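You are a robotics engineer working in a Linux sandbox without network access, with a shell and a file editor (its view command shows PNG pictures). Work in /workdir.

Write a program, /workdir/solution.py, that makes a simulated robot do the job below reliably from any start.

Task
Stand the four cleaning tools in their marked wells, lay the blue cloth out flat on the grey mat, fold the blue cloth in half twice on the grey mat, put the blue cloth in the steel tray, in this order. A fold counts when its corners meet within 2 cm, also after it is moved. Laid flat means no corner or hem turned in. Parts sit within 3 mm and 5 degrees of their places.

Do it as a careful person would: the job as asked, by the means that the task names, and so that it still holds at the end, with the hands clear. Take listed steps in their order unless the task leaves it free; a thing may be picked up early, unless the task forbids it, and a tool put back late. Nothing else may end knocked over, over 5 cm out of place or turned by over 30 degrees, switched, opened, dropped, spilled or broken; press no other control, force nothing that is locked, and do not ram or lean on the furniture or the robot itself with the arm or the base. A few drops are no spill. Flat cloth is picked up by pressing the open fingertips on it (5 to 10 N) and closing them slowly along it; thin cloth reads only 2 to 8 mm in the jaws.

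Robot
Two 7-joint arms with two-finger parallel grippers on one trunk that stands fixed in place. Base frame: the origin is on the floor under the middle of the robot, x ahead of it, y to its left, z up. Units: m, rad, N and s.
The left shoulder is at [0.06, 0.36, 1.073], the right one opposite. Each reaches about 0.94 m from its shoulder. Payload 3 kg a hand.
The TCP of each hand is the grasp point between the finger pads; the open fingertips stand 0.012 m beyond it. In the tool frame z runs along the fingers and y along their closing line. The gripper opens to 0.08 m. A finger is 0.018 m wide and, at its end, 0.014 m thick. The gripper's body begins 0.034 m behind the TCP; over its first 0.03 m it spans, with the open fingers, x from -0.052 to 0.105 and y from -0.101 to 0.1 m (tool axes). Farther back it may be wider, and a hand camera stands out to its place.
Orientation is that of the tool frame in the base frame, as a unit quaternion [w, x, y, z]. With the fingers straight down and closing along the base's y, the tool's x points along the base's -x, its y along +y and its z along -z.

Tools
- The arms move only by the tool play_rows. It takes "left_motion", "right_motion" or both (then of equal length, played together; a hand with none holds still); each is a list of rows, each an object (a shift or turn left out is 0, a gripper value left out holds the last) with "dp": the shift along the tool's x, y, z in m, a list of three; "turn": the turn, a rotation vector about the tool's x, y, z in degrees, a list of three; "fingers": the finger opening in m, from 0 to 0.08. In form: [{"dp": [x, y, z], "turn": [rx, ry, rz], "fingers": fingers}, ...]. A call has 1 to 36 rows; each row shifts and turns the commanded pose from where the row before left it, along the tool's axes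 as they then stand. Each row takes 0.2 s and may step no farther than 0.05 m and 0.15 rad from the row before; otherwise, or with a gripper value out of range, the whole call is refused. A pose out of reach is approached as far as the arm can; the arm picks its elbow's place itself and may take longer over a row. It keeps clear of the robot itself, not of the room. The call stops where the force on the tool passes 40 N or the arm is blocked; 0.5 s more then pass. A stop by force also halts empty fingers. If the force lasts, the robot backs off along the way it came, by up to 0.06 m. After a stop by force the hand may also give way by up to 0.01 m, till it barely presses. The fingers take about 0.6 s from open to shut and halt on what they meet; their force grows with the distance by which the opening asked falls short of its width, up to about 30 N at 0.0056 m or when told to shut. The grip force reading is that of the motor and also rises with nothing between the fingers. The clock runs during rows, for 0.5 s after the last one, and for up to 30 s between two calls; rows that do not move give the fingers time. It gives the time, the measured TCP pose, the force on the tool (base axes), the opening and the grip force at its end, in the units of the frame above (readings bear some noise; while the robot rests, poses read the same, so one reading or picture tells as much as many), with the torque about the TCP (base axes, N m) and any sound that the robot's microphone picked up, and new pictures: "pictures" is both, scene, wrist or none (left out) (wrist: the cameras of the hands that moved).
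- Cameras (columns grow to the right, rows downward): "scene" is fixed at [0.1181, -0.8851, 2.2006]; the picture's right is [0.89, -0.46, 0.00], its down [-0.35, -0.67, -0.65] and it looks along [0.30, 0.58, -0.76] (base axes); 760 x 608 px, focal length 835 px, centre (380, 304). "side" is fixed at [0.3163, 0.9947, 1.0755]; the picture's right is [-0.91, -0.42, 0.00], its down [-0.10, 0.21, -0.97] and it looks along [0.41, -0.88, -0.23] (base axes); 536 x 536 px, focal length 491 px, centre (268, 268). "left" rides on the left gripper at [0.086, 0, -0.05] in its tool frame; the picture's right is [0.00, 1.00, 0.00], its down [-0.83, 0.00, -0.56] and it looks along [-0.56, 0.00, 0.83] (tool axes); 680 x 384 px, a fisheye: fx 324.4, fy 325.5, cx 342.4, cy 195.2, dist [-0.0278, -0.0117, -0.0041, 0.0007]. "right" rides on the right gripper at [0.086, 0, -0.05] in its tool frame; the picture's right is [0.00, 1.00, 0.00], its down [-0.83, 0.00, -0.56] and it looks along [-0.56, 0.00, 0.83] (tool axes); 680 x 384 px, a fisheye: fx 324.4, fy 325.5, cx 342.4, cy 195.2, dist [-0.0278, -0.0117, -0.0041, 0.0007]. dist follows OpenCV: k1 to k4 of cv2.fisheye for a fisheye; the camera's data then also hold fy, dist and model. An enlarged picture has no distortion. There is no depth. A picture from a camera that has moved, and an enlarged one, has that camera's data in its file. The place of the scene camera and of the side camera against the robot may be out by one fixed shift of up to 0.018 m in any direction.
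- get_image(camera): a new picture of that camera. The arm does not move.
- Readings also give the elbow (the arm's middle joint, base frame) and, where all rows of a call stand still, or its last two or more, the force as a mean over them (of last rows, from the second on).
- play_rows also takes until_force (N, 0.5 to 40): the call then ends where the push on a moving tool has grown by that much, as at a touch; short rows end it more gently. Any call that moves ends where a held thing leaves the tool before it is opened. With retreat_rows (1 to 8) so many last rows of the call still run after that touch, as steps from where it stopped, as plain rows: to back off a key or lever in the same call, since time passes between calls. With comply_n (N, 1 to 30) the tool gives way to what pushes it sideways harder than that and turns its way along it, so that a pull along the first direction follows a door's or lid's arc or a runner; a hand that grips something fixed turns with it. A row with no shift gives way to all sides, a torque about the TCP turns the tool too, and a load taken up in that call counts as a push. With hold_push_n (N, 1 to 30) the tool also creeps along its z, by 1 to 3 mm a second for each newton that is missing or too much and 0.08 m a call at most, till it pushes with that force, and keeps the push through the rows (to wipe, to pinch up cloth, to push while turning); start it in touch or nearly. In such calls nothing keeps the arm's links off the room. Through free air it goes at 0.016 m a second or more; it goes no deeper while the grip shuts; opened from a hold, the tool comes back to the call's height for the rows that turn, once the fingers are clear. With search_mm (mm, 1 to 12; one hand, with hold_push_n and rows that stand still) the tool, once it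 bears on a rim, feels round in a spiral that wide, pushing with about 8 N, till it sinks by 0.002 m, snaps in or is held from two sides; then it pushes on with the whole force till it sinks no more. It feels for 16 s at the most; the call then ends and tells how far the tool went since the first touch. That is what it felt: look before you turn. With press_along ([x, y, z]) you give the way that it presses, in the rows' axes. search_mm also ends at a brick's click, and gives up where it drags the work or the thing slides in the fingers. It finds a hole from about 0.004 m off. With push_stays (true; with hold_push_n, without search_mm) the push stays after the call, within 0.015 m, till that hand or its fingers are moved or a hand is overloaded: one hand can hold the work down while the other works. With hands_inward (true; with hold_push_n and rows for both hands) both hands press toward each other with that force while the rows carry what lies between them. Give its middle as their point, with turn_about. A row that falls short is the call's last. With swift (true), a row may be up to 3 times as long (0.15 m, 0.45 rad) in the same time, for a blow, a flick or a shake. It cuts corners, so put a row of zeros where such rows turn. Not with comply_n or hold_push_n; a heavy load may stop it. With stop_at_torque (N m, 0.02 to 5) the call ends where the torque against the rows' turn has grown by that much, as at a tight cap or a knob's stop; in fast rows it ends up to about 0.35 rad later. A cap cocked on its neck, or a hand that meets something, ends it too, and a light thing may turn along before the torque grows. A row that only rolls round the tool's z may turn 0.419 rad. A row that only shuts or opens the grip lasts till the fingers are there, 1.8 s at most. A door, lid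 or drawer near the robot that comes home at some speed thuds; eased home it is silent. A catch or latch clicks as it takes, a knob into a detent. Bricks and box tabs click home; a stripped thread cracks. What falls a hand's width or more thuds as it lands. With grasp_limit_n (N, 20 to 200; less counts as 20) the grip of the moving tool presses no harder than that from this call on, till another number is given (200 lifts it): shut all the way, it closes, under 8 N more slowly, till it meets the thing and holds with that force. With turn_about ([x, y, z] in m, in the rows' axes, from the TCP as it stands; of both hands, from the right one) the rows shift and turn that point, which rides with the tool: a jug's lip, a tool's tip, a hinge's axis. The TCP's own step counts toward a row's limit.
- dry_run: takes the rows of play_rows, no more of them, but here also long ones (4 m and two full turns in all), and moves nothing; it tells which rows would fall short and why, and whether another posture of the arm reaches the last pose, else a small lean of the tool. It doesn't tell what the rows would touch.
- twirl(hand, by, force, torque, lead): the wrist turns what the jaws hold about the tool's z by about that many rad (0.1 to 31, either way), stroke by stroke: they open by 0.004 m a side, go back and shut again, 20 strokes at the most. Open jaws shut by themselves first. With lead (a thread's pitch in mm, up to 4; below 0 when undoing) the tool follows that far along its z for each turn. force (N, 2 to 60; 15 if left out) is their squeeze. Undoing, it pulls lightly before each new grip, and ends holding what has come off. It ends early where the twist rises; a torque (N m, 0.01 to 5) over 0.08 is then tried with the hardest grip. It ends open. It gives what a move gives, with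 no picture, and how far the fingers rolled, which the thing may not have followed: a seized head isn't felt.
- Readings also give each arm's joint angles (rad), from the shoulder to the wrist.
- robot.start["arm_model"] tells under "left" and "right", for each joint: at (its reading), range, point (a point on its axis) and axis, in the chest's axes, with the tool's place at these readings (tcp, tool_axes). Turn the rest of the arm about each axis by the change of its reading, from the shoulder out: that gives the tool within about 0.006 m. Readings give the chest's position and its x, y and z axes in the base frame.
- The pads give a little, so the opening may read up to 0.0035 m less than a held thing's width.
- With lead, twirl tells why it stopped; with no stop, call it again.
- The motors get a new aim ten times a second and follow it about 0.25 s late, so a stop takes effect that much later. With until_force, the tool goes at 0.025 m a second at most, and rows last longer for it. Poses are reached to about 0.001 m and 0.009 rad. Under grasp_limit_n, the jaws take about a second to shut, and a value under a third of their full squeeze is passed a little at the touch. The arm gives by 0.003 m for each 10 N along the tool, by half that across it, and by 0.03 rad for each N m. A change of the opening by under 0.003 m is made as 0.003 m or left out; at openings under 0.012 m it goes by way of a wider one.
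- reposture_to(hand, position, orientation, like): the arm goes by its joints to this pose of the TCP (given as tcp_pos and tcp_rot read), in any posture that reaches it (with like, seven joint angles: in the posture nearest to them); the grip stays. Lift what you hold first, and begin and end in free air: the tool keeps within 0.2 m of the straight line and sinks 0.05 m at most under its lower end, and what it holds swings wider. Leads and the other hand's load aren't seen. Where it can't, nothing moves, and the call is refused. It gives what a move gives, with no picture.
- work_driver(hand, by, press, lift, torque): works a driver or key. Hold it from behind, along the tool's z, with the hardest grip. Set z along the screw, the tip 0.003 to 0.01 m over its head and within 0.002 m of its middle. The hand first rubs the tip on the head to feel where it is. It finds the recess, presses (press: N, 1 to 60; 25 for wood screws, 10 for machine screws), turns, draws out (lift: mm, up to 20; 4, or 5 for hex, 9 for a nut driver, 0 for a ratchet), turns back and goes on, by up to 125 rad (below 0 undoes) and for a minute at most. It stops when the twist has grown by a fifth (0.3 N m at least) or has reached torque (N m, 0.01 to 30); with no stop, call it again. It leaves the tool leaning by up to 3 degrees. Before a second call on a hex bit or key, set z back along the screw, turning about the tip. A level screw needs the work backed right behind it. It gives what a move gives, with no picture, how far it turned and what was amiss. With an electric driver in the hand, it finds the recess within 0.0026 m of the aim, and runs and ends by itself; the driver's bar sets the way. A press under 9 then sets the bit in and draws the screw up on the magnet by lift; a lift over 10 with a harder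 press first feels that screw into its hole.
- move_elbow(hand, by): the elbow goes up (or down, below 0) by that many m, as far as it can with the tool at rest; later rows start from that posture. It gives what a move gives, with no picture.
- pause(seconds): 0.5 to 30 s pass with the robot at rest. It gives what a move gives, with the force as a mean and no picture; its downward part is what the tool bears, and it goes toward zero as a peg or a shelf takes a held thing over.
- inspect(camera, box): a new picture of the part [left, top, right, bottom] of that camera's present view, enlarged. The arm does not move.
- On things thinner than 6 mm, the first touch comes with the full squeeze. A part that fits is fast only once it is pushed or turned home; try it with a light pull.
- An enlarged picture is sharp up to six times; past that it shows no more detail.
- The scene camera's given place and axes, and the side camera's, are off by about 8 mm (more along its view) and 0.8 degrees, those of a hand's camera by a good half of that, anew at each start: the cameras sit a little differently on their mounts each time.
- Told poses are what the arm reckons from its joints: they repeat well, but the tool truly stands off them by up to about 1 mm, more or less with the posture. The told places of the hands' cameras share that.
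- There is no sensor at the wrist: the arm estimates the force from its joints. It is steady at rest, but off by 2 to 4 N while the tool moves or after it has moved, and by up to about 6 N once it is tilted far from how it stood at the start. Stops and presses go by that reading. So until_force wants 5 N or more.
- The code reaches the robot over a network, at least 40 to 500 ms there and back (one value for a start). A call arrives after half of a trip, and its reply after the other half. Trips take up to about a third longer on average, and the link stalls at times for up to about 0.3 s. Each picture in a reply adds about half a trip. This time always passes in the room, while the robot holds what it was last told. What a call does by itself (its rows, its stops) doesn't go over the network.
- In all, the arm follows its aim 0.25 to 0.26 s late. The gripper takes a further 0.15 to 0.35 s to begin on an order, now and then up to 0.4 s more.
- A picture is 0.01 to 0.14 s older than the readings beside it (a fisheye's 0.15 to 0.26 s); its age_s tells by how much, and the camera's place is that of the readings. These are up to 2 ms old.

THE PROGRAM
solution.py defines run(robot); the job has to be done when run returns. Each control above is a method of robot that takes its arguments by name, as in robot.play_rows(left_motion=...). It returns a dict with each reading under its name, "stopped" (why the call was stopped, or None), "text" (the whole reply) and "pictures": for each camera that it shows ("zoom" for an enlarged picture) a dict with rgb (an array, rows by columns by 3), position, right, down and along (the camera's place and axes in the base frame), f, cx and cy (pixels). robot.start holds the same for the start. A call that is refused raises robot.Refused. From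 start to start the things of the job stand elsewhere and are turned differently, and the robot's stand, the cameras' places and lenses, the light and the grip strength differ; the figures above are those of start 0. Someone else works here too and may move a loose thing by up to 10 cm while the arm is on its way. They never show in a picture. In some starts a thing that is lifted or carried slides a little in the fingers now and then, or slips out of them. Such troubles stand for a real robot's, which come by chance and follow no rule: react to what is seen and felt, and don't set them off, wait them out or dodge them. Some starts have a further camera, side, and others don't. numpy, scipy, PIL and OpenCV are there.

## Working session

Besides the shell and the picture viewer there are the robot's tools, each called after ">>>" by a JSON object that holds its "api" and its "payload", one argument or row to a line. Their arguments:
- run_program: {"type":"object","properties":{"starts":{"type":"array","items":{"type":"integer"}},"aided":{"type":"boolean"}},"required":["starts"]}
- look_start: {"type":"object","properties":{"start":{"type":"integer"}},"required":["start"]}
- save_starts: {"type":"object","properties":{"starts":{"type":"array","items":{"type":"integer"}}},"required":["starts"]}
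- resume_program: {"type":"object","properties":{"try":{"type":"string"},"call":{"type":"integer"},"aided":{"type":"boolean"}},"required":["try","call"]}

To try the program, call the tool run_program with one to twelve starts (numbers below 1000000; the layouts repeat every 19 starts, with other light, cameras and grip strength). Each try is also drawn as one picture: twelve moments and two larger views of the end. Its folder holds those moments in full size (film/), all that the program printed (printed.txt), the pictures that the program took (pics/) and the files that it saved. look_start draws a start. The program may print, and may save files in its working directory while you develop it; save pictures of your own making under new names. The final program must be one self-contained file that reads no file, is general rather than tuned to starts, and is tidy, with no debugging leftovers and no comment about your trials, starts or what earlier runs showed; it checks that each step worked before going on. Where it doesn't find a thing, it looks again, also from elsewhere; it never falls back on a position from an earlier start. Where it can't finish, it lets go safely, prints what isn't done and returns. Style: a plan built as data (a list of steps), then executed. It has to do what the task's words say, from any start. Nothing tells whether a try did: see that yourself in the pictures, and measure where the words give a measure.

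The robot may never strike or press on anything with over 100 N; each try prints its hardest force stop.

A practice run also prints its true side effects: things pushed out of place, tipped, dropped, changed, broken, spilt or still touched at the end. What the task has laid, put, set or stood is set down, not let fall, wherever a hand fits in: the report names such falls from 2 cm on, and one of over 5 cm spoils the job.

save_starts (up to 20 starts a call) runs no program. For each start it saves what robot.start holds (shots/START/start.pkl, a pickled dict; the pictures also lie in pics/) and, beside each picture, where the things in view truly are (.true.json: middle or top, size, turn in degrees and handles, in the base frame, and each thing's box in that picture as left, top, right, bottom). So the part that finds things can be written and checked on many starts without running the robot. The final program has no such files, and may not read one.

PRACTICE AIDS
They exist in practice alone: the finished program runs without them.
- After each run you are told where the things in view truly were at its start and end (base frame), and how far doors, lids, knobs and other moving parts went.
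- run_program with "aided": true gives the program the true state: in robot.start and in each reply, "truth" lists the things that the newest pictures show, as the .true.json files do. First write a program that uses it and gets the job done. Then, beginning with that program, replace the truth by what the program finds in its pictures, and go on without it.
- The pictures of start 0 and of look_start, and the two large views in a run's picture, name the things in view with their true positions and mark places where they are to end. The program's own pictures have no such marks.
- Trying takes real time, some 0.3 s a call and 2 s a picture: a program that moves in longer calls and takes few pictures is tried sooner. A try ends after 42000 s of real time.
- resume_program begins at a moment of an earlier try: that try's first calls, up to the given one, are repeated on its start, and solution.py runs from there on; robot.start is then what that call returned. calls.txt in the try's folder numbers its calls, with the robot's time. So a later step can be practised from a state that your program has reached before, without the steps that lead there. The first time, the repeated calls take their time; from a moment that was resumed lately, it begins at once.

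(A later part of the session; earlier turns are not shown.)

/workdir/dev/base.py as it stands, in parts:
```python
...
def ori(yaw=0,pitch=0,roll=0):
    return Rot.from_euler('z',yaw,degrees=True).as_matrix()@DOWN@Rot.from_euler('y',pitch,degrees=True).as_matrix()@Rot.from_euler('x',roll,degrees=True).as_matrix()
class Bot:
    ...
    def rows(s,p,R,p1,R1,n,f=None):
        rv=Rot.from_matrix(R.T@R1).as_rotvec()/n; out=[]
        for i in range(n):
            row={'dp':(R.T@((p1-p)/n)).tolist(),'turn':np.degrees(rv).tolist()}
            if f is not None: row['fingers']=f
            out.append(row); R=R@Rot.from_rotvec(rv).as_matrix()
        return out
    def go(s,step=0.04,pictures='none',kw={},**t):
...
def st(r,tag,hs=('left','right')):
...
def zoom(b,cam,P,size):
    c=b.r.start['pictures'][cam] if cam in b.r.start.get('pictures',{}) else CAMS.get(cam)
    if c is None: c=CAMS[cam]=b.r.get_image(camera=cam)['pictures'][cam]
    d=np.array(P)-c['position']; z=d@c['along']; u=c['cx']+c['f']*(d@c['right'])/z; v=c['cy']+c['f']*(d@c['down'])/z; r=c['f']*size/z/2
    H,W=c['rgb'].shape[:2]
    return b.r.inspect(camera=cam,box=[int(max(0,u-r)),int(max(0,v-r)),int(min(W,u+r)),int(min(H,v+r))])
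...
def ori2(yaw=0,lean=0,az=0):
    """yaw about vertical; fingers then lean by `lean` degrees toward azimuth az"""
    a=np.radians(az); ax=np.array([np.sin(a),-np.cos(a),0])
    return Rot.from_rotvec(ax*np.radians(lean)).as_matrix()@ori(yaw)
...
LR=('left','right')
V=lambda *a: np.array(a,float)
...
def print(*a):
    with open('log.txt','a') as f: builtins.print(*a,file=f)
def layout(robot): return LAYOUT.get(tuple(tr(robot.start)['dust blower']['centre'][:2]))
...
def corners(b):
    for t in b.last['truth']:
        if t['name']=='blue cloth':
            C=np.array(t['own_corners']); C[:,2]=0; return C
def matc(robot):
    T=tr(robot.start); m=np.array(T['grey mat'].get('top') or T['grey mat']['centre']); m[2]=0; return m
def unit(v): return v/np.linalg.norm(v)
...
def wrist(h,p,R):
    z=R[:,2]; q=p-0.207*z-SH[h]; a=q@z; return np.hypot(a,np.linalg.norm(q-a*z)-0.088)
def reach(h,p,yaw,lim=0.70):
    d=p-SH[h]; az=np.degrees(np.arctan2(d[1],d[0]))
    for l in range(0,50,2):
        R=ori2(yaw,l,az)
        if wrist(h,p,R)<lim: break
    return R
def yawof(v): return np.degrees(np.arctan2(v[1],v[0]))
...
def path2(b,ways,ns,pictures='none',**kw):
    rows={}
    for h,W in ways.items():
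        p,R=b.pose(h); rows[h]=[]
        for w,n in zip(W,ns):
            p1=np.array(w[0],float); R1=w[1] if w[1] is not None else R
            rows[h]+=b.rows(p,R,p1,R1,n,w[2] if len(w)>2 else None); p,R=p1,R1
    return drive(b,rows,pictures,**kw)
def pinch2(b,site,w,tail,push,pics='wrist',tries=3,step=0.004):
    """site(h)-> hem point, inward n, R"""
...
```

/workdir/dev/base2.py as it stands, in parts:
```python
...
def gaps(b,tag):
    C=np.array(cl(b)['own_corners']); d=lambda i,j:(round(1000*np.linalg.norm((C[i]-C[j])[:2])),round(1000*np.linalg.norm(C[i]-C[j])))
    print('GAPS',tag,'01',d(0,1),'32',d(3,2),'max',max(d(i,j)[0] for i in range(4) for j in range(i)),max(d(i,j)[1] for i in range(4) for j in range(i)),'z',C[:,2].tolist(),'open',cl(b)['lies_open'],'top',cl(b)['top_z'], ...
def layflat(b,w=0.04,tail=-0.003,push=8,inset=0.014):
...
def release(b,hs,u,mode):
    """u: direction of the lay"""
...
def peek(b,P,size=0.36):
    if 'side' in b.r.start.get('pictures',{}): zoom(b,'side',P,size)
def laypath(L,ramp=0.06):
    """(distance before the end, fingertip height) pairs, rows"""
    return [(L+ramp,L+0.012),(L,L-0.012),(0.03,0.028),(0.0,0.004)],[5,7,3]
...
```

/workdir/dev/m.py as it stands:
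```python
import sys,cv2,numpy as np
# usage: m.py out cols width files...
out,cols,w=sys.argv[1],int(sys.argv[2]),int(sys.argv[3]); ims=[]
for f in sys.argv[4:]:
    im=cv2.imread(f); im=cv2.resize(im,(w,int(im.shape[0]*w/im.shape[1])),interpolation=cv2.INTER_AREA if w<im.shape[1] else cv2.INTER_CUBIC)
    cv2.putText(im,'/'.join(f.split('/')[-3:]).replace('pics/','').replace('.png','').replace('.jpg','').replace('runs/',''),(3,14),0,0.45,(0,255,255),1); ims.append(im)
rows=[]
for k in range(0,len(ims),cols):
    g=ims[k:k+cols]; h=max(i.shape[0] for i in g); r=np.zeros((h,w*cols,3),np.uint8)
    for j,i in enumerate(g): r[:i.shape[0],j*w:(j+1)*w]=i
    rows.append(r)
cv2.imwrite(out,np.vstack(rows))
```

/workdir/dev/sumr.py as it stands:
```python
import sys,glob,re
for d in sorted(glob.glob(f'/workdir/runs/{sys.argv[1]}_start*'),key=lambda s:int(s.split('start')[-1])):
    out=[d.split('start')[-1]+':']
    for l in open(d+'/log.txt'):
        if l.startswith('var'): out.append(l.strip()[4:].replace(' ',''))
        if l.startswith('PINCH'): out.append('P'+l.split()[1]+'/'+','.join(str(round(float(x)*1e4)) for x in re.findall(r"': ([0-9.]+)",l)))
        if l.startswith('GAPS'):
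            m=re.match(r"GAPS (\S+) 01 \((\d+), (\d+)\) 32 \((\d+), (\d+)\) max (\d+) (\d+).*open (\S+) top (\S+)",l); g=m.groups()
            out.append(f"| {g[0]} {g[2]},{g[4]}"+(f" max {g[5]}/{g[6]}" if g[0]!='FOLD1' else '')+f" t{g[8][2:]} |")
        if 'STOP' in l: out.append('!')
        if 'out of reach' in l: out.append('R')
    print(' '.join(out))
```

```bash
cd /workdir; cat >> dev/base2.py <<'EOF'
def dirv(a): return V(np.cos(np.radians(a)),np.sin(np.radians(a)),0)
def fold1(b,m,d2,mode,w=0.04,inset=0.016):
    def site(h):
        if h is None: return LR
        C=corners(b); e=unit(C[2]-C[1]); n=np.array([e[1],-e[0],0]); s=1 if h=='left' else -1
        p=(C[2] if s>0 else C[1])-0.138*n-s*inset*e
        return p,n,reach(h,p+0.755*Z,yawof(e)-90-90*s,0.708)
    b.go(**{h:(site(h)[0]+0.82*Z,site(h)[2]) for h in LR})
    G=pinch2(b,site,w,-w/2,8)
    if not G: return
    d=np.linalg.norm(G['left'][0]-G['right'][0])/2+0.001
    st(path2(b,{h:[(G[h][0]+0.79*Z,None),(G[h][0]+0.89*Z,None)] for h in LR},[3,6],'wrist'),'hang')
    if min(b.last[h+'_opening'] for h in LR)<0.0005: return
    u=dirv(d2); v=dirv(d2+90); Lh=0.138-w/2
    S=m+V(-0.178+0.138*abs(v[0])+0.069*u[0],-0.173+0.138*v[1]+0.069*u[1],0); E=S-0.049*u
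    W={h:[] for h in LR}
    def add(c,a,z):
        for h,s in(('right',-1),('left',1)):
            p=c+s*d*dirv(a+90)+z*Z; W[h].append((p,reach(h,p,a-90*s,0.708)))
    pts,ns=laypath(Lh,0.03)
    if mode=='straight':
        for back,hh in pts: add(E+back*u,d2,0.7548+hh)
        ns=[10]+ns
    else:
        piv=E-d*v; a0=10; E0=piv+d*dirv(a0+90)+0.01*X
        for back,hh in pts: add(E0+back*dirv(a0),a0,0.7548+hh)
        for k in (1,2,3):
            a=a0+(d2-a0)*k/3; add(piv+d*dirv(a+90)+0.01*X*(1-k/3),a,0.759)
        ns=[10]+ns+[3,3,3]
    st(path2(b,W,ns),'laid1')
    release(b,LR,-u,'push'); gaps(b,'FOLD1'); peek(b,S+0.76*Z)
    return True
def fold2(b,m,leans,w,il,ir,rel,push=8):
    C=corners(b); A=(C[0]+C[1])/2; B=(C[2]+C[3])/2; v=unit(B-A); u=np.array([v[1],-v[0],0]); d2=yawof(u); M=(A+B)/2
    P={'right':(M-(0.138-ir)*u,ori2(d2,leans[0],d2)),'left':(M-il*u,ori2(d2-180,leans[1],d2+180))}
    b.go(right=(P['right'][0]+0.88*Z-0.06*u-0.05*Y,P['right'][1]),left=(P['left'][0]+0.88*Z+0.12*Y,P['left'][1]))
    b.go(**{h:(P[h][0]+0.82*Z,P[h][1]) for h in LR})
    G=pinch2(b,lambda h: LR if h is None else (P[h][0],v,P[h][1]),w,-w/2,push)
    if not G: return
    st(path2(b,{h:[(G[h][0]+0.79*Z,None),(G[h][0]+0.895*Z,None)] for h in LR},[3,6],'wrist'),'hang2'); peek(b,M+0.82*Z,0.3)
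    Q=m+V(-0.07,-0.06,0); E=Q-(0.069-w/2)*v; g=np.linalg.norm(P['left'][0]-P['right'][0])/2
    pts,ns=laypath(0.138-w/2,0.05)
    W={h:[(E+s*g*u+back*v+(0.757+hh)*Z,P[h][1]) for back,hh in pts] for h,s in(('right',-1),('left',1))}
    st(path2(b,W,[6]+ns,'wrist'),'laid2')
    release(b,LR,-v,rel); gaps(b,'FOLD2'); peek(b,Q+0.76*Z,0.25)
    return Q,u,v
def totray(b,m,Q,u,v,w,tail,off,mode):
    d2=yawof(u); T=m+V(0.145,-0.325,0); h='right'
    x=min(T[0],max(T[0]-0.03,0.84)); ye=T[1]-0.05
    lean=next(l for l in range(0,40,2) if wrist(h,V(x,ye,0.762),ori2(180,l,0))<0.708)
    P=Q-0.069*v+off*u; R=ori2(d2+180,lean,d2)
    b.go(left=(Q+V(-0.05,0.3,0.98),ori(-90)),right=(P+0.9*Z-0.05*u,ori(d2+90)))
    b.go(right=(P+0.85*Z,R),pictures='wrist')
    G=pinch2(b,lambda k: [h] if k is None else (P,v,R),w,tail,8)
    if not G: return
    P=G[h][0]; Lh=0.138-(w+tail)+0.004
    st(path2(b,{h:[(P+0.79*Z+0.005*v,None),(P+0.915*Z+0.06*v,None)]},[3,6],'wrist'),'hang3',[h]); peek(b,P+0.82*Z+0.06*v,0.3)
    W=[]
    prof=[(0.2,Lh+0.04),(0.15,Lh+0.03),(Lh+0.025,Lh+0.005),(Lh,Lh-0.012),(0.03,0.028),(0,0.005)] if mode=='hang' else [(0.22,Lh+0.01),(0.17,Lh-0.03),(0.12,0.07),(0.07,0.05),(0.03,0.028),(0,0.005)]
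    for back,hh in prof:
        p=V(x+off,ye+back,0.758+hh)
        l=next((l for l in range(lean,50,2) if wrist(h,p,ori2(180,l,0))<0.712),48); W.append((p,ori2(180,l,0)))
    st(path2(b,{h:W},[8,2,2,3,6,3],'wrist'),'laid3',[h])
    release(b,[h],-Y,'free'); gaps(b,'TRAY'); peek(b,T+0.76*Z,0.3)
EOF
cat dev/base.py dev/base2.py > solution.py; cat >> solution.py <<'EOF'
def run(robot):
    b=Bot(robot); L=layout(robot); m=matc(robot)
    var={0:(38,'straight',(13,5),.04,.016,.026,'free',.04,-.01,0,'hang'),
         1:(38,'pivot',(13,5),.046,.016,.026,'push',.04,-.01,0,'low'),
         2:(30,'straight',(18,10),.04,.018,.028,'push',.04,-.01,.015,'hang'),
         3:(30,'pivot',(18,10),.046,.018,.028,'free',.05,-.012,0,'low'),
         4:(40,'straight',(13,5),.046,.016,.022,'push',.05,-.012,0,'hang'),
         5:(45,'pivot',(8,4),.04,.016,.022,'free',.04,-.005,0,'low'),
         6:(34,'straight',(16,6),.04,.016,.026,'push',.04,-.01,0,'hang'),
         7:(45,'straight',(8,4),.052,.016,.022,'push',.04,-.005,.015,'low'),
         8:(40,'straight',(13,3),.036,.014,.026,'free',.04,-.015,0,'hang'),
         9:(38,'pivot',(13,5),.04,.012,.026,'push',.045,-.015,0,'low'),
         10:(40,'straight',(13,5),.052,.02,.026,'free',.045,-.01,-.015,'hang'),
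         12:(45,'straight',(8,4),.046,.012,.022,'push',.035,-.008,0,'hang')}[L]; print('var',var)
    if not layflat(b): return
    if not fold1(b,m,*var[:2]): return
    r=fold2(b,m,*var[2:7])
    if r: totray(b,m,*r,*var[7:])
EOF
```

```text
(no output)
```

>>> {"api": "run_program", "payload": {
  "starts": [0,1,2,3,4,5,6,7,8,9,10,12],
  "aided": true
}}

```text
start 0: the program ran to its end; ended at 130 s after 50 calls; force stops 0; side effects: none; picture: runs/012_start0/film.png
truly, at the start (base frame, m): dust blower middle [0.562, 0.526, 0.797], turned 94.0 degrees; dropper bottle middle [0.863, 0.533, 0.785], turned 16.0 degrees; swab tube middle [0.635, 0.5, 0.789], turned -106.0 degrees; lens brush middle [0.76, 0.489, 0.791], turned -67.0 degrees; blue cloth middle [0.635, -0.203, 0.746], its own corners [[0.568, -0.313, 0.741], [0.723, -0.351, 0.741], [0.626, -0.121, 0.749], [0.561, -0.05, 0.741]], 51% lying open; grey mat top [0.718, 0.165, 0.742], turned -90.0 degrees; steel tray top [0.863, -0.16, 0.744], turned -90.0 degrees
truly, at the end (base frame, m): dust blower middle [0.562, 0.526, 0.797], turned 94.0 degrees; dropper bottle middle [0.863, 0.533, 0.785], turned 16.0 degrees; swab tube middle [0.635, 0.5, 0.789], turned -106.0 degrees; lens brush middle [0.76, 0.489, 0.791], turned -67.0 degrees; blue cloth middle [0.822, -0.116, 0.758], its own corners [[0.834, -0.007, 0.743], [0.843, -0.083, 0.751], [0.879, -0.085, 0.745], [0.788, -0.013, 0.745]], 31% lying open; grey mat top [0.718, 0.165, 0.742], turned -90.0 degrees; steel tray top [0.863, -0.16, 0.744], turned -90.0 degrees; steel tray middle [0.863, -0.16, 0.752], turned -90.0 degrees; thumb nut middle [0.718, 0.698, 0.746], turned 90.0 degrees

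start 1: the program ran to its end; ended at 139 s after 51 calls; force stops 0; side effects: none; picture: runs/012_start1/film.png
truly, at the start (base frame, m): dust blower middle [0.792, 0.562, 0.797], turned 124.0 degrees; dropper bottle middle [0.695, 0.59, 0.785], turned -121.0 degrees; swab tube middle [0.73, 0.542, 0.789], turned -91.0 degrees; lens brush middle [0.694, 0.522, 0.791], turned -84.0 degrees; blue cloth middle [0.565, -0.153, 0.746], its own corners [[0.492, -0.26, 0.741], [0.644, -0.306, 0.741], [0.561, -0.072, 0.749], [0.501, 0.004, 0.741]], 51% lying open; grey mat top [0.668, 0.215, 0.742], turned -90.0 degrees; steel tray top [0.813, -0.11, 0.744], turned -90.0 degrees; steel tray middle [0.813, -0.11, 0.752], turned -90.0 degrees
truly, at the end (base frame, m): dust blower middle [0.792, 0.562, 0.797], turned 124.0 degrees; dropper bottle middle [0.695, 0.59, 0.785], turned -121.0 degrees; swab tube middle [0.73, 0.542, 0.789], turned -91.0 degrees; lens brush middle [0.694, 0.522, 0.791], turned -84.0 degrees; blue cloth middle [0.804, -0.089, 0.751], its own corners [[0.809, 0.013, 0.776], [0.875, -0.037, 0.745], [0.896, -0.06, 0.745], [0.819, 0.0, 0.78]], 31% lying open; grey mat top [0.668, 0.215, 0.742], turned -90.0 degrees; steel tray top [0.813, -0.11, 0.744], turned -90.0 degrees; steel tray middle [0.813, -0.11, 0.752], turned -90.0 degrees; thumb nut middle [0.668, 0.748, 0.746], turned 90.0 degrees; thumb nut middle [0.738, 0.748, 0.746], turned 90.0 degrees

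start 2: the program ran to its end; ended at 149 s after 51 calls; force stops 0; side effects: none; picture: runs/012_start2/film.png
truly, at the start (base frame, m): dust blower middle [0.591, 0.404, 0.797], turned 59.0 degrees; dropper bottle middle [0.826, 0.402, 0.785], turned -64.0 degrees; swab tube middle [0.75, 0.365, 0.789], turned -91.0 degrees; lens brush middle [0.688, 0.413, 0.791], turned -91.0 degrees; blue cloth middle [0.591, -0.299, 0.746], its own corners [[0.503, -0.394, 0.741], [0.647, -0.462, 0.741], [0.598, -0.218, 0.75], [0.55, -0.134, 0.741]], 50% lying open; grey mat top [0.718, 0.065, 0.742], turned -90.0 degrees; steel tray top [0.863, -0.26, 0.744], turned -90.0 degrees
truly, at the end (base frame, m): dust blower middle [0.591, 0.404, 0.797], turned 59.0 degrees; dropper bottle middle [0.826, 0.402, 0.785], turned -64.0 degrees; swab tube middle [0.75, 0.365, 0.789], turned -91.0 degrees; lens brush middle [0.688, 0.413, 0.791], turned -91.0 degrees; blue cloth middle [0.836, -0.208, 0.76], its own corners [[0.794, -0.091, 0.743], [0.86, -0.19, 0.745], [0.889, -0.191, 0.745], [0.816, -0.093, 0.743]], 29% lying open; grey mat top [0.718, 0.065, 0.742], turned -90.0 degrees; steel tray top [0.863, -0.26, 0.744], turned -90.0 degrees; steel tray middle [0.863, -0.26, 0.752], turned -90.0 degrees; thumb nut middle [0.718, 0.598, 0.746], turned 90.0 degrees; thumb nut middle [0.788, 0.598, 0.746], turned 90.0 degrees; leaflet middle [1.011, 0.232, 0.873], turned -88.0 degrees

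start 3: the program ran to its end; ended at 124 s after 50 calls; force stops 0; side effects: none; picture: runs/012_start3/film.png
truly, at the start (base frame, m): dust blower middle [0.575, 0.518, 0.797], turned 129.0 degrees; dropper bottle middle [0.842, 0.517, 0.785], turned 152.0 degrees; swab tube middle [0.763, 0.512, 0.789], turned -84.0 degrees; lens brush middle [0.635, 0.493, 0.791], turned -96.0 degrees; blue cloth middle [0.601, -0.191, 0.746], its own corners [[0.514, -0.286, 0.741], [0.659, -0.353, 0.741], [0.609, -0.109, 0.749], [0.559, -0.026, 0.741]], 51% lying open; grey mat top [0.718, 0.165, 0.742], turned -90.0 degrees; steel tray top [0.863, -0.16, 0.744], turned -90.0 degrees; steel tray middle [0.863, -0.16, 0.752], turned -90.0 degrees
truly, at the end (base frame, m): dust blower middle [0.575, 0.518, 0.797], turned 129.0 degrees; dropper bottle middle [0.842, 0.517, 0.785], turned 152.0 degrees; swab tube middle [0.763, 0.512, 0.789], turned -84.0 degrees; lens brush middle [0.635, 0.493, 0.791], turned -96.0 degrees; blue cloth middle [0.831, -0.156, 0.75], its own corners [[0.849, -0.059, 0.745], [0.9, -0.115, 0.745], [0.919, -0.102, 0.745], [0.862, -0.068, 0.755]], 29% lying open; grey mat top [0.718, 0.165, 0.742], turned -90.0 degrees; steel tray top [0.863, -0.16, 0.744], turned -90.0 degrees; steel tray middle [0.863, -0.16, 0.752], turned -90.0 degrees; thumb nut middle [0.718, 0.698, 0.746], turned 90.0 degrees; thumb nut middle [0.788, 0.698, 0.746], turned 90.0 degrees

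start 4: the program ran to its end; ended at 28 s after 12 calls; force stops 0; side effects: ck cloth is still touched; picture: runs/012_start4/film.png
truly, at the start (base frame, m): dust blower middle [0.569, 0.405, 0.797], turned 84.0 degrees; dropper bottle middle [0.563, 0.329, 0.785], turned 33.0 degrees; swab tube middle [0.782, 0.365, 0.789], turned -86.0 degrees; lens brush middle [0.655, 0.413, 0.791], turned -71.0 degrees; blue cloth middle [0.621, -0.301, 0.746], its own corners [[0.561, -0.415, 0.741], [0.718, -0.443, 0.741], [0.607, -0.22, 0.749], [0.539, -0.152, 0.741]], 51% lying open; grey mat top [0.718, 0.065, 0.742], turned -90.0 degrees; steel tray top [0.863, -0.26, 0.744], turned -90.0 degrees; thumb nut middle [0.718, 0.598, 0.746], turned 90.0 degrees; thumb nut middle [0.788, 0.598, 0.746], turned 90.0 degrees
truly, at the end (base frame, m): dust blower middle [0.569, 0.405, 0.797], turned 84.0 degrees; dropper bottle middle [0.563, 0.329, 0.785], turned 33.0 degrees; swab tube middle [0.782, 0.365, 0.789], turned -86.0 degrees; lens brush middle [0.655, 0.413, 0.791], turned -71.0 degrees; blue cloth middle [0.589, -0.196, 0.839], its own corners [[0.6, -0.16, 0.78], [0.643, -0.317, 0.741], [0.544, -0.158, 0.759], [0.582, -0.15, 1.003]], 23% lying open; grey mat top [0.718, 0.065, 0.742], turned -90.0 degrees; steel tray top [0.863, -0.26, 0.744], turned -90.0 degrees; steel tray middle [0.863, -0.26, 0.752], turned -90.0 degrees

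start 5: the program ran to its end; ended at 130 s after 51 calls; force stops 0; side effects: none; picture: runs/012_start5/film.png
truly, at the start (base frame, m): dust blower middle [0.397, 0.436, 0.797], turned -87.0 degrees; dropper bottle middle [0.774, 0.473, 0.785], turned 68.0 degrees; swab tube middle [0.562, 0.49, 0.789], turned -58.0 degrees; lens brush middle [0.464, 0.42, 0.791], turned -97.0 degrees; blue cloth middle [0.434, -0.216, 0.746], its own corners [[0.363, -0.328, 0.741], [0.521, -0.365, 0.741], [0.426, -0.135, 0.749], [0.362, -0.062, 0.741]], 51% lying open; grey mat top [0.568, 0.115, 0.742], turned -90.0 degrees; steel tray top [0.713, -0.21, 0.744], turned -90.0 degrees; steel tray middle [0.713, -0.21, 0.752], turned -90.0 degrees
truly, at the end (base frame, m): dust blower middle [0.397, 0.436, 0.797], turned -87.0 degrees; dropper bottle middle [0.774, 0.473, 0.785], turned 68.0 degrees; swab tube middle [0.562, 0.49, 0.789], turned -58.0 degrees; lens brush middle [0.464, 0.42, 0.791], turned -97.0 degrees; blue cloth middle [0.699, -0.17, 0.758], its own corners [[0.622, -0.078, 0.741], [0.75, -0.147, 0.746], [0.802, -0.146, 0.745], [0.649, -0.071, 0.77]], 38% lying open; grey mat top [0.568, 0.115, 0.742], turned -90.0 degrees; steel tray top [0.713, -0.21, 0.744], turned -90.0 degrees; steel tray middle [0.713, -0.21, 0.752], turned -90.0 degrees; thumb nut middle [0.568, 0.648, 0.746], turned 90.0 degrees; thumb nut middle [0.638, 0.648, 0.746], turned 90.0 degrees

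start 6: the program ran to its end; ended at 150 s after 54 calls; force stops 0; side effects: none; picture: runs/012_start6/film.png
truly, at the start (base frame, m): dust blower middle [0.578, 0.46, 0.797], turned 70.0 degrees; dropper bottle middle [0.649, 0.495, 0.785], turned -121.0 degrees; swab tube middle [0.854, 0.47, 0.789], turned -86.0 degrees; lens brush middle [0.752, 0.453, 0.791], turned -117.0 degrees; blue cloth middle [0.628, -0.226, 0.746], its own corners [[0.56, -0.337, 0.741], [0.715, -0.374, 0.741], [0.619, -0.145, 0.749], [0.555, -0.073, 0.741]], 52% lying open; grey mat top [0.768, 0.115, 0.742], turned -90.0 degrees; steel tray top [0.913, -0.21, 0.744], turned -90.0 degrees; steel tray middle [0.913, -0.21, 0.752], turned -90.0 degrees
truly, at the end (base frame, m): dust blower middle [0.578, 0.46, 0.797], turned 70.0 degrees; dropper bottle middle [0.649, 0.495, 0.785], turned -121.0 degrees; swab tube middle [0.854, 0.47, 0.789], turned -86.0 degrees; lens brush middle [0.752, 0.453, 0.791], turned -117.0 degrees; blue cloth middle [0.793, -0.019, 0.758], its own corners [[0.675, 0.029, 0.743], [0.83, -0.018, 0.746], [0.857, -0.051, 0.743], [0.717, 0.089, 0.745]], 33% lying open; grey mat top [0.768, 0.115, 0.742], turned -90.0 degrees; steel tray top [0.913, -0.21, 0.744], turned -90.0 degrees; steel tray middle [0.913, -0.21, 0.752], turned -90.0 degrees; thumb nut middle [0.768, 0.648, 0.746], turned 90.0 degrees; thumb nut middle [0.838, 0.648, 0.746], turned 90.0 degrees

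start 7: the program ran to its end; ended at 134 s after 51 calls; force stops 0; side effects: none; picture: runs/012_start7/film.png
truly, at the start (base frame, m): dust blower middle [0.524, 0.376, 0.797], turned -86.0 degrees; dropper bottle middle [0.614, 0.437, 0.785], turned 36.0 degrees; swab tube middle [0.744, 0.397, 0.789], turned -72.0 degrees; lens brush middle [0.681, 0.405, 0.791], turned -58.0 degrees; blue cloth middle [0.537, -0.288, 0.746], its own corners [[0.483, -0.405, 0.741], [0.641, -0.425, 0.741], [0.52, -0.208, 0.749], [0.447, -0.144, 0.741]], 51% lying open; grey mat top [0.618, 0.065, 0.742], turned -90.0 degrees; steel tray top [0.763, -0.26, 0.744], turned -90.0 degrees; steel tray middle [0.763, -0.26, 0.752], turned -90.0 degrees
truly, at the end (base frame, m): dust blower middle [0.524, 0.376, 0.797], turned -86.0 degrees; dropper bottle middle [0.614, 0.437, 0.785], turned 36.0 degrees; swab tube middle [0.744, 0.397, 0.789], turned -72.0 degrees; lens brush middle [0.681, 0.405, 0.791], turned -58.0 degrees; blue cloth middle [0.777, -0.256, 0.749], its own corners [[0.853, -0.182, 0.745], [0.825, -0.161, 0.745], [0.859, -0.233, 0.745], [0.823, -0.214, 0.753]], 30% lying open; grey mat top [0.618, 0.065, 0.742], turned -90.0 degrees; steel tray top [0.763, -0.26, 0.744], turned -90.0 degrees; steel tray middle [0.763, -0.26, 0.752], turned -90.0 degrees; thumb nut middle [0.618, 0.598, 0.746], turned 90.0 degrees; thumb nut middle [0.688, 0.598, 0.746], turned 90.0 degrees

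start 8: the program ran to its end; ended at 117 s after 50 calls; force stops 0; side effects: none; picture: runs/012_start8/film.png
truly, at the start (base frame, m): dust blower middle [0.487, 0.431, 0.797], turned 128.0 degrees; dropper bottle middle [0.734, 0.407, 0.785], turned 43.0 degrees; swab tube middle [0.601, 0.435, 0.789], turned -103.0 degrees; lens brush middle [0.631, 0.381, 0.791], turned -92.0 degrees; blue cloth middle [0.497, -0.282, 0.746], its own corners [[0.449, -0.404, 0.741], [0.609, -0.413, 0.741], [0.475, -0.204, 0.749], [0.398, -0.144, 0.741]], 51% lying open; grey mat top [0.618, 0.065, 0.742], turned -90.0 degrees; steel tray top [0.763, -0.26, 0.744], turned -90.0 degrees; thumb nut middle [0.618, 0.598, 0.746], turned 90.0 degrees; steel tray middle [0.763, -0.26, 0.752], turned -90.0 degrees; thumb nut middle [0.688, 0.598, 0.746], turned 90.0 degrees; thumb nut middle [0.758, 0.598, 0.746], turned 90.0 degrees
truly, at the end (base frame, m): dust blower middle [0.487, 0.431, 0.797], turned 128.0 degrees; dropper bottle middle [0.734, 0.407, 0.785], turned 43.0 degrees; swab tube middle [0.601, 0.435, 0.789], turned -103.0 degrees; lens brush middle [0.631, 0.381, 0.791], turned -92.0 degrees; blue cloth middle [0.742, -0.237, 0.757], its own corners [[0.685, -0.136, 0.768], [0.765, -0.19, 0.749], [0.824, -0.185, 0.745], [0.714, -0.139, 0.749]], 31% lying open; grey mat top [0.618, 0.065, 0.742], turned -90.0 degrees; steel tray top [0.763, -0.26, 0.744], turned -90.0 degrees; steel tray middle [0.763, -0.26, 0.752], turned -90.0 degrees; thumb nut middle [0.618, 0.598, 0.746], turned 90.0 degrees; thumb nut middle [0.688, 0.598, 0.746], turned 90.0 degrees

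start 9: the program ran to its end; ended at 136 s after 51 calls; force stops 0; side effects: none; picture: runs/012_start9/film.png
truly, at the start (base frame, m): dust blower middle [0.561, 0.563, 0.797], turned -99.0 degrees; dropper bottle middle [0.784, 0.497, 0.785], turned -113.0 degrees; swab tube middle [0.84, 0.432, 0.789], turned -56.0 degrees; lens brush middle [0.601, 0.491, 0.791], turned -64.0 degrees; blue cloth middle [0.548, -0.184, 0.746], its own corners [[0.459, -0.277, 0.741], [0.601, -0.348, 0.741], [0.558, -0.103, 0.749], [0.511, -0.019, 0.741]], 51% lying open; grey mat top [0.668, 0.165, 0.742], turned -90.0 degrees; steel tray top [0.813, -0.16, 0.744], turned -90.0 degrees; steel tray middle [0.813, -0.16, 0.752], turned -90.0 degrees; thumb nut middle [0.668, 0.698, 0.746], turned 90.0 degrees
truly, at the end (base frame, m): dust blower middle [0.561, 0.563, 0.797], turned -99.0 degrees; dropper bottle middle [0.784, 0.497, 0.785], turned -113.0 degrees; swab tube middle [0.84, 0.432, 0.789], turned -56.0 degrees; lens brush middle [0.601, 0.491, 0.791], turned -64.0 degrees; blue cloth middle [0.798, -0.135, 0.757], its own corners [[0.746, -0.018, 0.773], [0.86, -0.104, 0.745], [0.902, -0.125, 0.745], [0.781, -0.03, 0.745]], 34% lying open; grey mat top [0.668, 0.165, 0.742], turned -90.0 degrees; steel tray top [0.813, -0.16, 0.744], turned -90.0 degrees; steel tray middle [0.813, -0.16, 0.752], turned -90.0 degrees; thumb nut middle [0.668, 0.698, 0.746], turned 90.0 degrees; thumb nut middle [0.738, 0.698, 0.746], turned 90.0 degrees

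start 10: the program ran to its end; ended at 124 s after 50 calls; force stops 0; side effects: none; picture: runs/012_start10/film.png
truly, at the start (base frame, m): dust blower middle [0.597, 0.4, 0.797], turned 75.0 degrees; dropper bottle middle [0.857, 0.387, 0.785], turned -101.0 degrees; swab tube middle [0.799, 0.416, 0.789], turned -81.0 degrees; lens brush middle [0.753, 0.367, 0.791], turned -70.0 degrees; blue cloth middle [0.597, -0.276, 0.746], its own corners [[0.547, -0.396, 0.741], [0.706, -0.41, 0.741], [0.577, -0.198, 0.75], [0.503, -0.135, 0.741]], 51% lying open; grey mat top [0.718, 0.065, 0.742], turned -90.0 degrees; steel tray top [0.863, -0.26, 0.744], turned -90.0 degrees; thumb nut middle [0.718, 0.598, 0.746], turned 90.0 degrees
truly, at the end (base frame, m): dust blower middle [0.597, 0.4, 0.797], turned 75.0 degrees; dropper bottle middle [0.857, 0.387, 0.785], turned -101.0 degrees; swab tube middle [0.799, 0.416, 0.789], turned -81.0 degrees; lens brush middle [0.753, 0.367, 0.791], turned -70.0 degrees; blue cloth middle [0.806, -0.229, 0.756], its own corners [[0.757, -0.153, 0.741], [0.852, -0.198, 0.745], [0.914, -0.161, 0.745], [0.714, -0.141, 0.745]], 36% lying open; grey mat top [0.718, 0.065, 0.742], turned -90.0 degrees; steel tray top [0.863, -0.26, 0.744], turned -90.0 degrees; steel tray middle [0.863, -0.26, 0.752], turned -90.0 degrees; thumb nut middle [0.718, 0.598, 0.746], turned 90.0 degrees; thumb nut middle [0.788, 0.598, 0.746], turned 90.0 degrees

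start 12: the program ran to its end; ended at 123 s after 51 calls; force stops 1, the hardest at 40 N; side effects: none; picture: runs/012_start12/film.png
truly, at the start (base frame, m): dust blower middle [0.453, 0.434, 0.797], turned -16.0 degrees; dropper bottle middle [0.854, 0.445, 0.785], turned -27.0 degrees; swab tube middle [0.583, 0.458, 0.789], turned -114.0 degrees; lens brush middle [0.531, 0.45, 0.791], turned -123.0 degrees; blue cloth middle [0.454, -0.252, 0.746], its own corners [[0.364, -0.344, 0.741], [0.505, -0.417, 0.741], [0.465, -0.172, 0.749], [0.418, -0.086, 0.741]], 51% lying open; grey mat top [0.568, 0.115, 0.742], turned -90.0 degrees; steel tray top [0.713, -0.21, 0.744], turned -90.0 degrees; steel tray middle [0.713, -0.21, 0.752], turned -90.0 degrees; thumb nut middle [0.568, 0.648, 0.746], turned 90.0 degrees; thumb nut middle [0.638, 0.648, 0.746], turned 90.0 degrees
truly, at the end (base frame, m): dust blower middle [0.453, 0.434, 0.797], turned -16.0 degrees; dropper bottle middle [0.854, 0.445, 0.785], turned -27.0 degrees; swab tube middle [0.583, 0.458, 0.789], turned -114.0 degrees; lens brush middle [0.531, 0.45, 0.791], turned -123.0 degrees; blue cloth middle [0.693, -0.201, 0.751], its own corners [[0.697, -0.11, 0.747], [0.719, -0.109, 0.752], [0.754, -0.141, 0.748], [0.678, -0.119, 0.756]], 28% lying open; grey mat top [0.568, 0.115, 0.742], turned -90.0 degrees; steel tray top [0.713, -0.21, 0.744], turned -90.0 degrees; steel tray middle [0.713, -0.21, 0.752], turned -90.0 degrees; thumb nut middle [0.568, 0.648, 0.746], turned 90.0 degrees; thumb nut middle [0.638, 0.648, 0.746], turned 90.0 degrees
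```

```bash
cd /workdir; python dev/sumr.py 012; cat > dev/zm.py <<'EOF'
import glob,sys,cv2,numpy as np
run,n,w=sys.argv[1],int(sys.argv[2]),int(sys.argv[3]); rows=[]
for d in sorted(glob.glob(f'/workdir/runs/{run}_start*'),key=lambda s:int(s.split('start')[-1])):
    ims=[cv2.resize(cv2.imread(f),(w,w),interpolation=cv2.INTER_AREA) for f in sorted(glob.glob(d+'/pics/*zoom.png'))[-n:]]
    ims+=[np.zeros((w,w,3),np.uint8)]*(n-len(ims)); r=np.hstack(ims); cv2.putText(r,d.split('start')[-1],(3,18),0,0.7,(0,255,255),2); rows.append(r)
if len(rows)%2: rows.append(rows[0]*0)
cv2.imwrite('/tmp/a.png',np.vstack([np.hstack(rows[k:k+2]) for k in range(0,len(rows),2)]))
EOF
python dev/zm.py 012 5 200
```

```text
0: (38,'straight',(13,5),0.04,0.016,0.026,'free',0.04,-0.01,0,'hang') P0/55,82 P0/20,20 | FOLD1 6,16 t757 | P0/20,35 | FOLD2 62,147 max 147/147 t791 | P0/66 | TRAY 77,116 max 116/116 t792 |
1: (38,'pivot',(13,5),0.046,0.016,0.026,'push',0.04,-0.01,0,'low') P0/80,23 P0/21,74 | FOLD1 6,7 t757 | P0/21,74 | FOLD2 35,45 max 45/45 t769 | P0/87 | TRAY 88,104 max 114/118 t78 |
2: (30,'straight',(18,10),0.04,0.018,0.028,'push',0.04,-0.01,0.015,'hang') P0/75,21 P0/20,19 | FOLD1 4,15 t757 | P0/19,20 | FOLD2 108,145 max 159/159 t768 | P0/89 | TRAY 119,122 max 138/138 t785 |
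3: (30,'pivot',(18,10),0.046,0.018,0.028,'free',0.05,-0.012,0,'low') P0/20,92 P0/20,20 | FOLD1 6,5 t758 | P0/73,63 | FOLD2 82,44 max 108/108 t773 | P0/50 | TRAY 76,67 max 82/82 t783 |
4: (40,'straight',(13,5),0.046,0.016,0.022,'push',0.05,-0.012,0,'hang') P0/22,86 !
5: (45,'pivot',(8,4),0.04,0.016,0.022,'free',0.04,-0.005,0,'low') P0/23,23 P0/23,20 | FOLD1 2,6 t758 | P0/20,33 | FOLD2 188,109 max 213/213 t776 | P0/83 | TRAY 145,172 max 192/192 t796 |
6: (34,'straight',(16,6),0.04,0.016,0.026,'push',0.04,-0.01,0,'hang') P0/71,24 P0/20,20 | FOLD1 4,6 t757 | P0/20,20 | FOLD2 19,35 max 48/48 t762 | P0/68 ! | TRAY 162,198 max 199/199 t8 |
7: (45,'straight',(8,4),0.052,0.016,0.022,'push',0.04,-0.005,0.015,'low') P0/21,21 P0/21,21 | FOLD1 3,27 t757 | P0/24,21 | FOLD2 13,28 max 28/30 t765 | P0/87 | TRAY 35,41 max 80/80 t771 |
8: (40,'straight',(13,3),0.036,0.014,0.026,'free',0.04,-0.015,0,'hang') P0/24,21 P0/21,21 | FOLD1 3,6 t759 | P0/21,45 | FOLD2 111,68 max 133/133 t769 | P0/78 | TRAY 98,119 max 147/149 t778 |
9: (38,'pivot',(13,5),0.04,0.012,0.026,'push',0.045,-0.015,0,'low') P0/80,73 P0/21,66 | FOLD1 5,5 t757 | P0/21,77 | FOLD2 39,50 max 57/57 t766 | P0/80 | TRAY 146,154 max 189/191 t792 |
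10: (40,'straight',(13,5),0.052,0.02,0.026,'free',0.045,-0.01,-0.015,'hang') P0/20,84 P0/20,20 | FOLD1 5,7 t758 | P0/84,20 | FOLD2 92,144 max 144/144 t778 | P0/20 | TRAY 105,201 max 201/201 t788 |
12: (45,'straight',(8,4),0.046,0.012,0.022,'push',0.035,-0.008,0,'hang') ! ! P0/18,78 P0/21,21 | FOLD1 5,5 t757 | P0/18,66 | FOLD2 54,59 max 72/73 t772 | P0/18 | TRAY 23,80 max 79/80 t78 |
```

View /tmp/a.png

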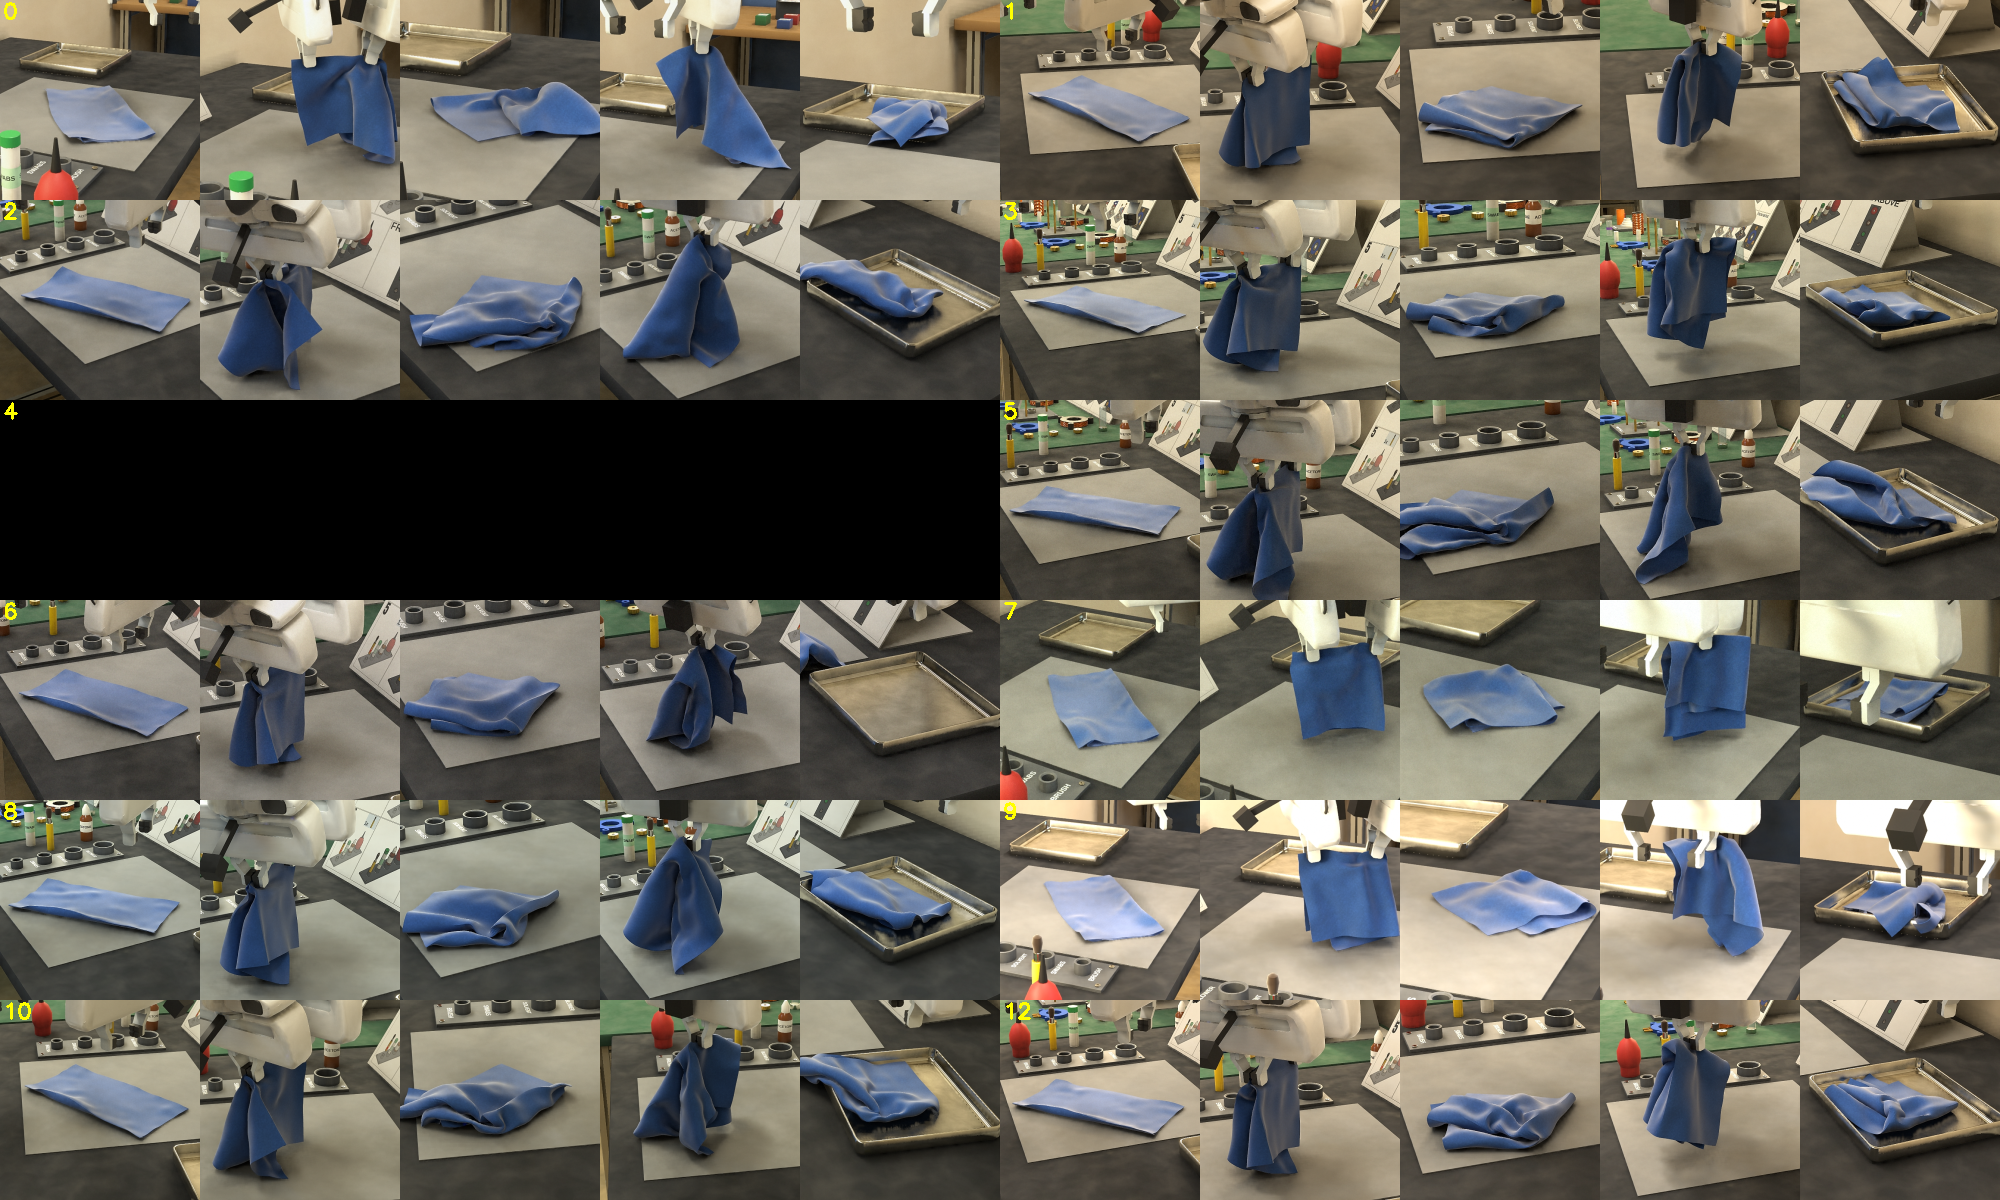

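```bash
cd /workdir; python - <<'EOF'
import glob,subprocess
fs=[]
for s in (1,2,5,6,7,8,9,12):
    z=sorted(glob.glob(f'/workdir/runs/012_start{s}/pics/*zoom.png')); fs.append(z[1])
subprocess.run(['python','/workdir/dev/m.py','/tmp/a.png','4','440']+fs)
fs=[]
for s in (1,2,5,6,7,9):
    z=sorted(glob.glob(f'/workdir/runs/012_start{s}/pics/*zoom.png'))[1]; k=int(z.split('/')[-1][:3])
    for h in ('right','left'):
        p=[f for f in sorted(glob.glob(f'/workdir/runs/012_start{s}/pics/*{h}.png')) if int(f.split('/')[-1][:3])<k][-2:]; fs+=p
import cv2,numpy as np
ims=[]
for f in fs:
    im=cv2.imread(f)[100:384,170:510]; im=(255*(im/255.)**0.75).astype(np.uint8); cv2.putText(im,f[18:].replace('pics/',''),(3,14),0,0.45,(0,255,255),1); ims.append(im)
cv2.imwrite('/tmp/b.png',np.vstack([np.hstack(ims[k:k+4]) for k in range(0,len(ims),4)]))
EOF
for s in 1 2 5 6 7 9; do echo == $s; grep -A8 "GAPS FOLD1" runs/012_start$s/log.txt | grep cloth | cut -c1-150; done
```

```text
== 1
     cloth [[0.766, 0.129, 0.747], [0.767, 0.123, 0.746], [0.602, 0.344, 0.748], [0.596, 0.34, 0.748]] 0.51 0.755
     cloth [[0.758, 0.134, 0.746], [0.756, 0.136, 0.747], [0.613, 0.33, 0.748], [0.606, 0.326, 0.748]] 0.44 0.761
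     cloth [[0.673, 0.18, 0.75], [0.691, 0.22, 0.755], [0.667, 0.243, 0.754], [0.644, 0.238, 0.746]] 0.12 0.893
== 2
     cloth [[0.801, -0.037, 0.747], [0.8, -0.041, 0.747], [0.667, 0.2, 0.756], [0.654, 0.193, 0.754]] 0.52 0.756
     cloth [[0.791, -0.03, 0.747], [0.787, -0.03, 0.747], [0.676, 0.185, 0.749], [0.665, 0.185, 0.749]] 0.45 0.762
     cloth [[0.638, -0.05, 0.743], [0.711, 0.027, 0.762], [0.702, 0.105, 0.763], [0.628, 0.042, 0.749]] 0.2 0.888
== 5
     cloth [[0.679, 0.039, 0.747], [0.681, 0.037, 0.748], [0.49, 0.235, 0.75], [0.486, 0.229, 0.748]] 0.52 0.756
     cloth [[0.671, 0.044, 0.747], [0.668, 0.051, 0.748], [0.503, 0.225, 0.747], [0.482, 0.22, 0.75]] 0.47 0.769
     cloth [[0.508, -0.028, 0.75], [0.582, 0.109, 0.758], [0.568, 0.121, 0.758], [0.485, 0.118, 0.752]] 0.17 0.892
== 6
     cloth [[0.862, 0.023, 0.746], [0.862, 0.018, 0.745], [0.71, 0.249, 0.75], [0.705, 0.246, 0.749]] 0.52 0.756
     cloth [[0.855, 0.029, 0.745], [0.856, 0.036, 0.745], [0.716, 0.233, 0.747], [0.7, 0.232, 0.749]] 0.46 0.76
== 7
     cloth [[0.733, -0.01, 0.746], [0.735, -0.012, 0.748], [0.543, 0.186, 0.743], [0.527, 0.167, 0.754]] 0.52 0.757
     cloth [[0.72, -0.001, 0.745], [0.718, -0.001, 0.747], [0.553, 0.171, 0.748], [0.537, 0.151, 0.757]] 0.44 0.76
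     cloth [[0.624, 0.079, 0.751], [0.639, 0.065, 0.756], [0.609, 0.109, 0.76], [0.611, 0.083, 0.759]] 0.11 0.893
== 9
     cloth [[0.773, 0.077, 0.743], [0.77, 0.075, 0.746], [0.603, 0.294, 0.748], [0.6, 0.29, 0.746]] 0.51 0.757
     cloth [[0.765, 0.096, 0.743], [0.761, 0.092, 0.746], [0.618, 0.282, 0.749], [0.608, 0.281, 0.748]] 0.45 0.771
     cloth [[0.673, 0.125, 0.743], [0.697, 0.16, 0.757], [0.67, 0.196, 0.754], [0.634, 0.188, 0.743]] 0.14 0.893
```

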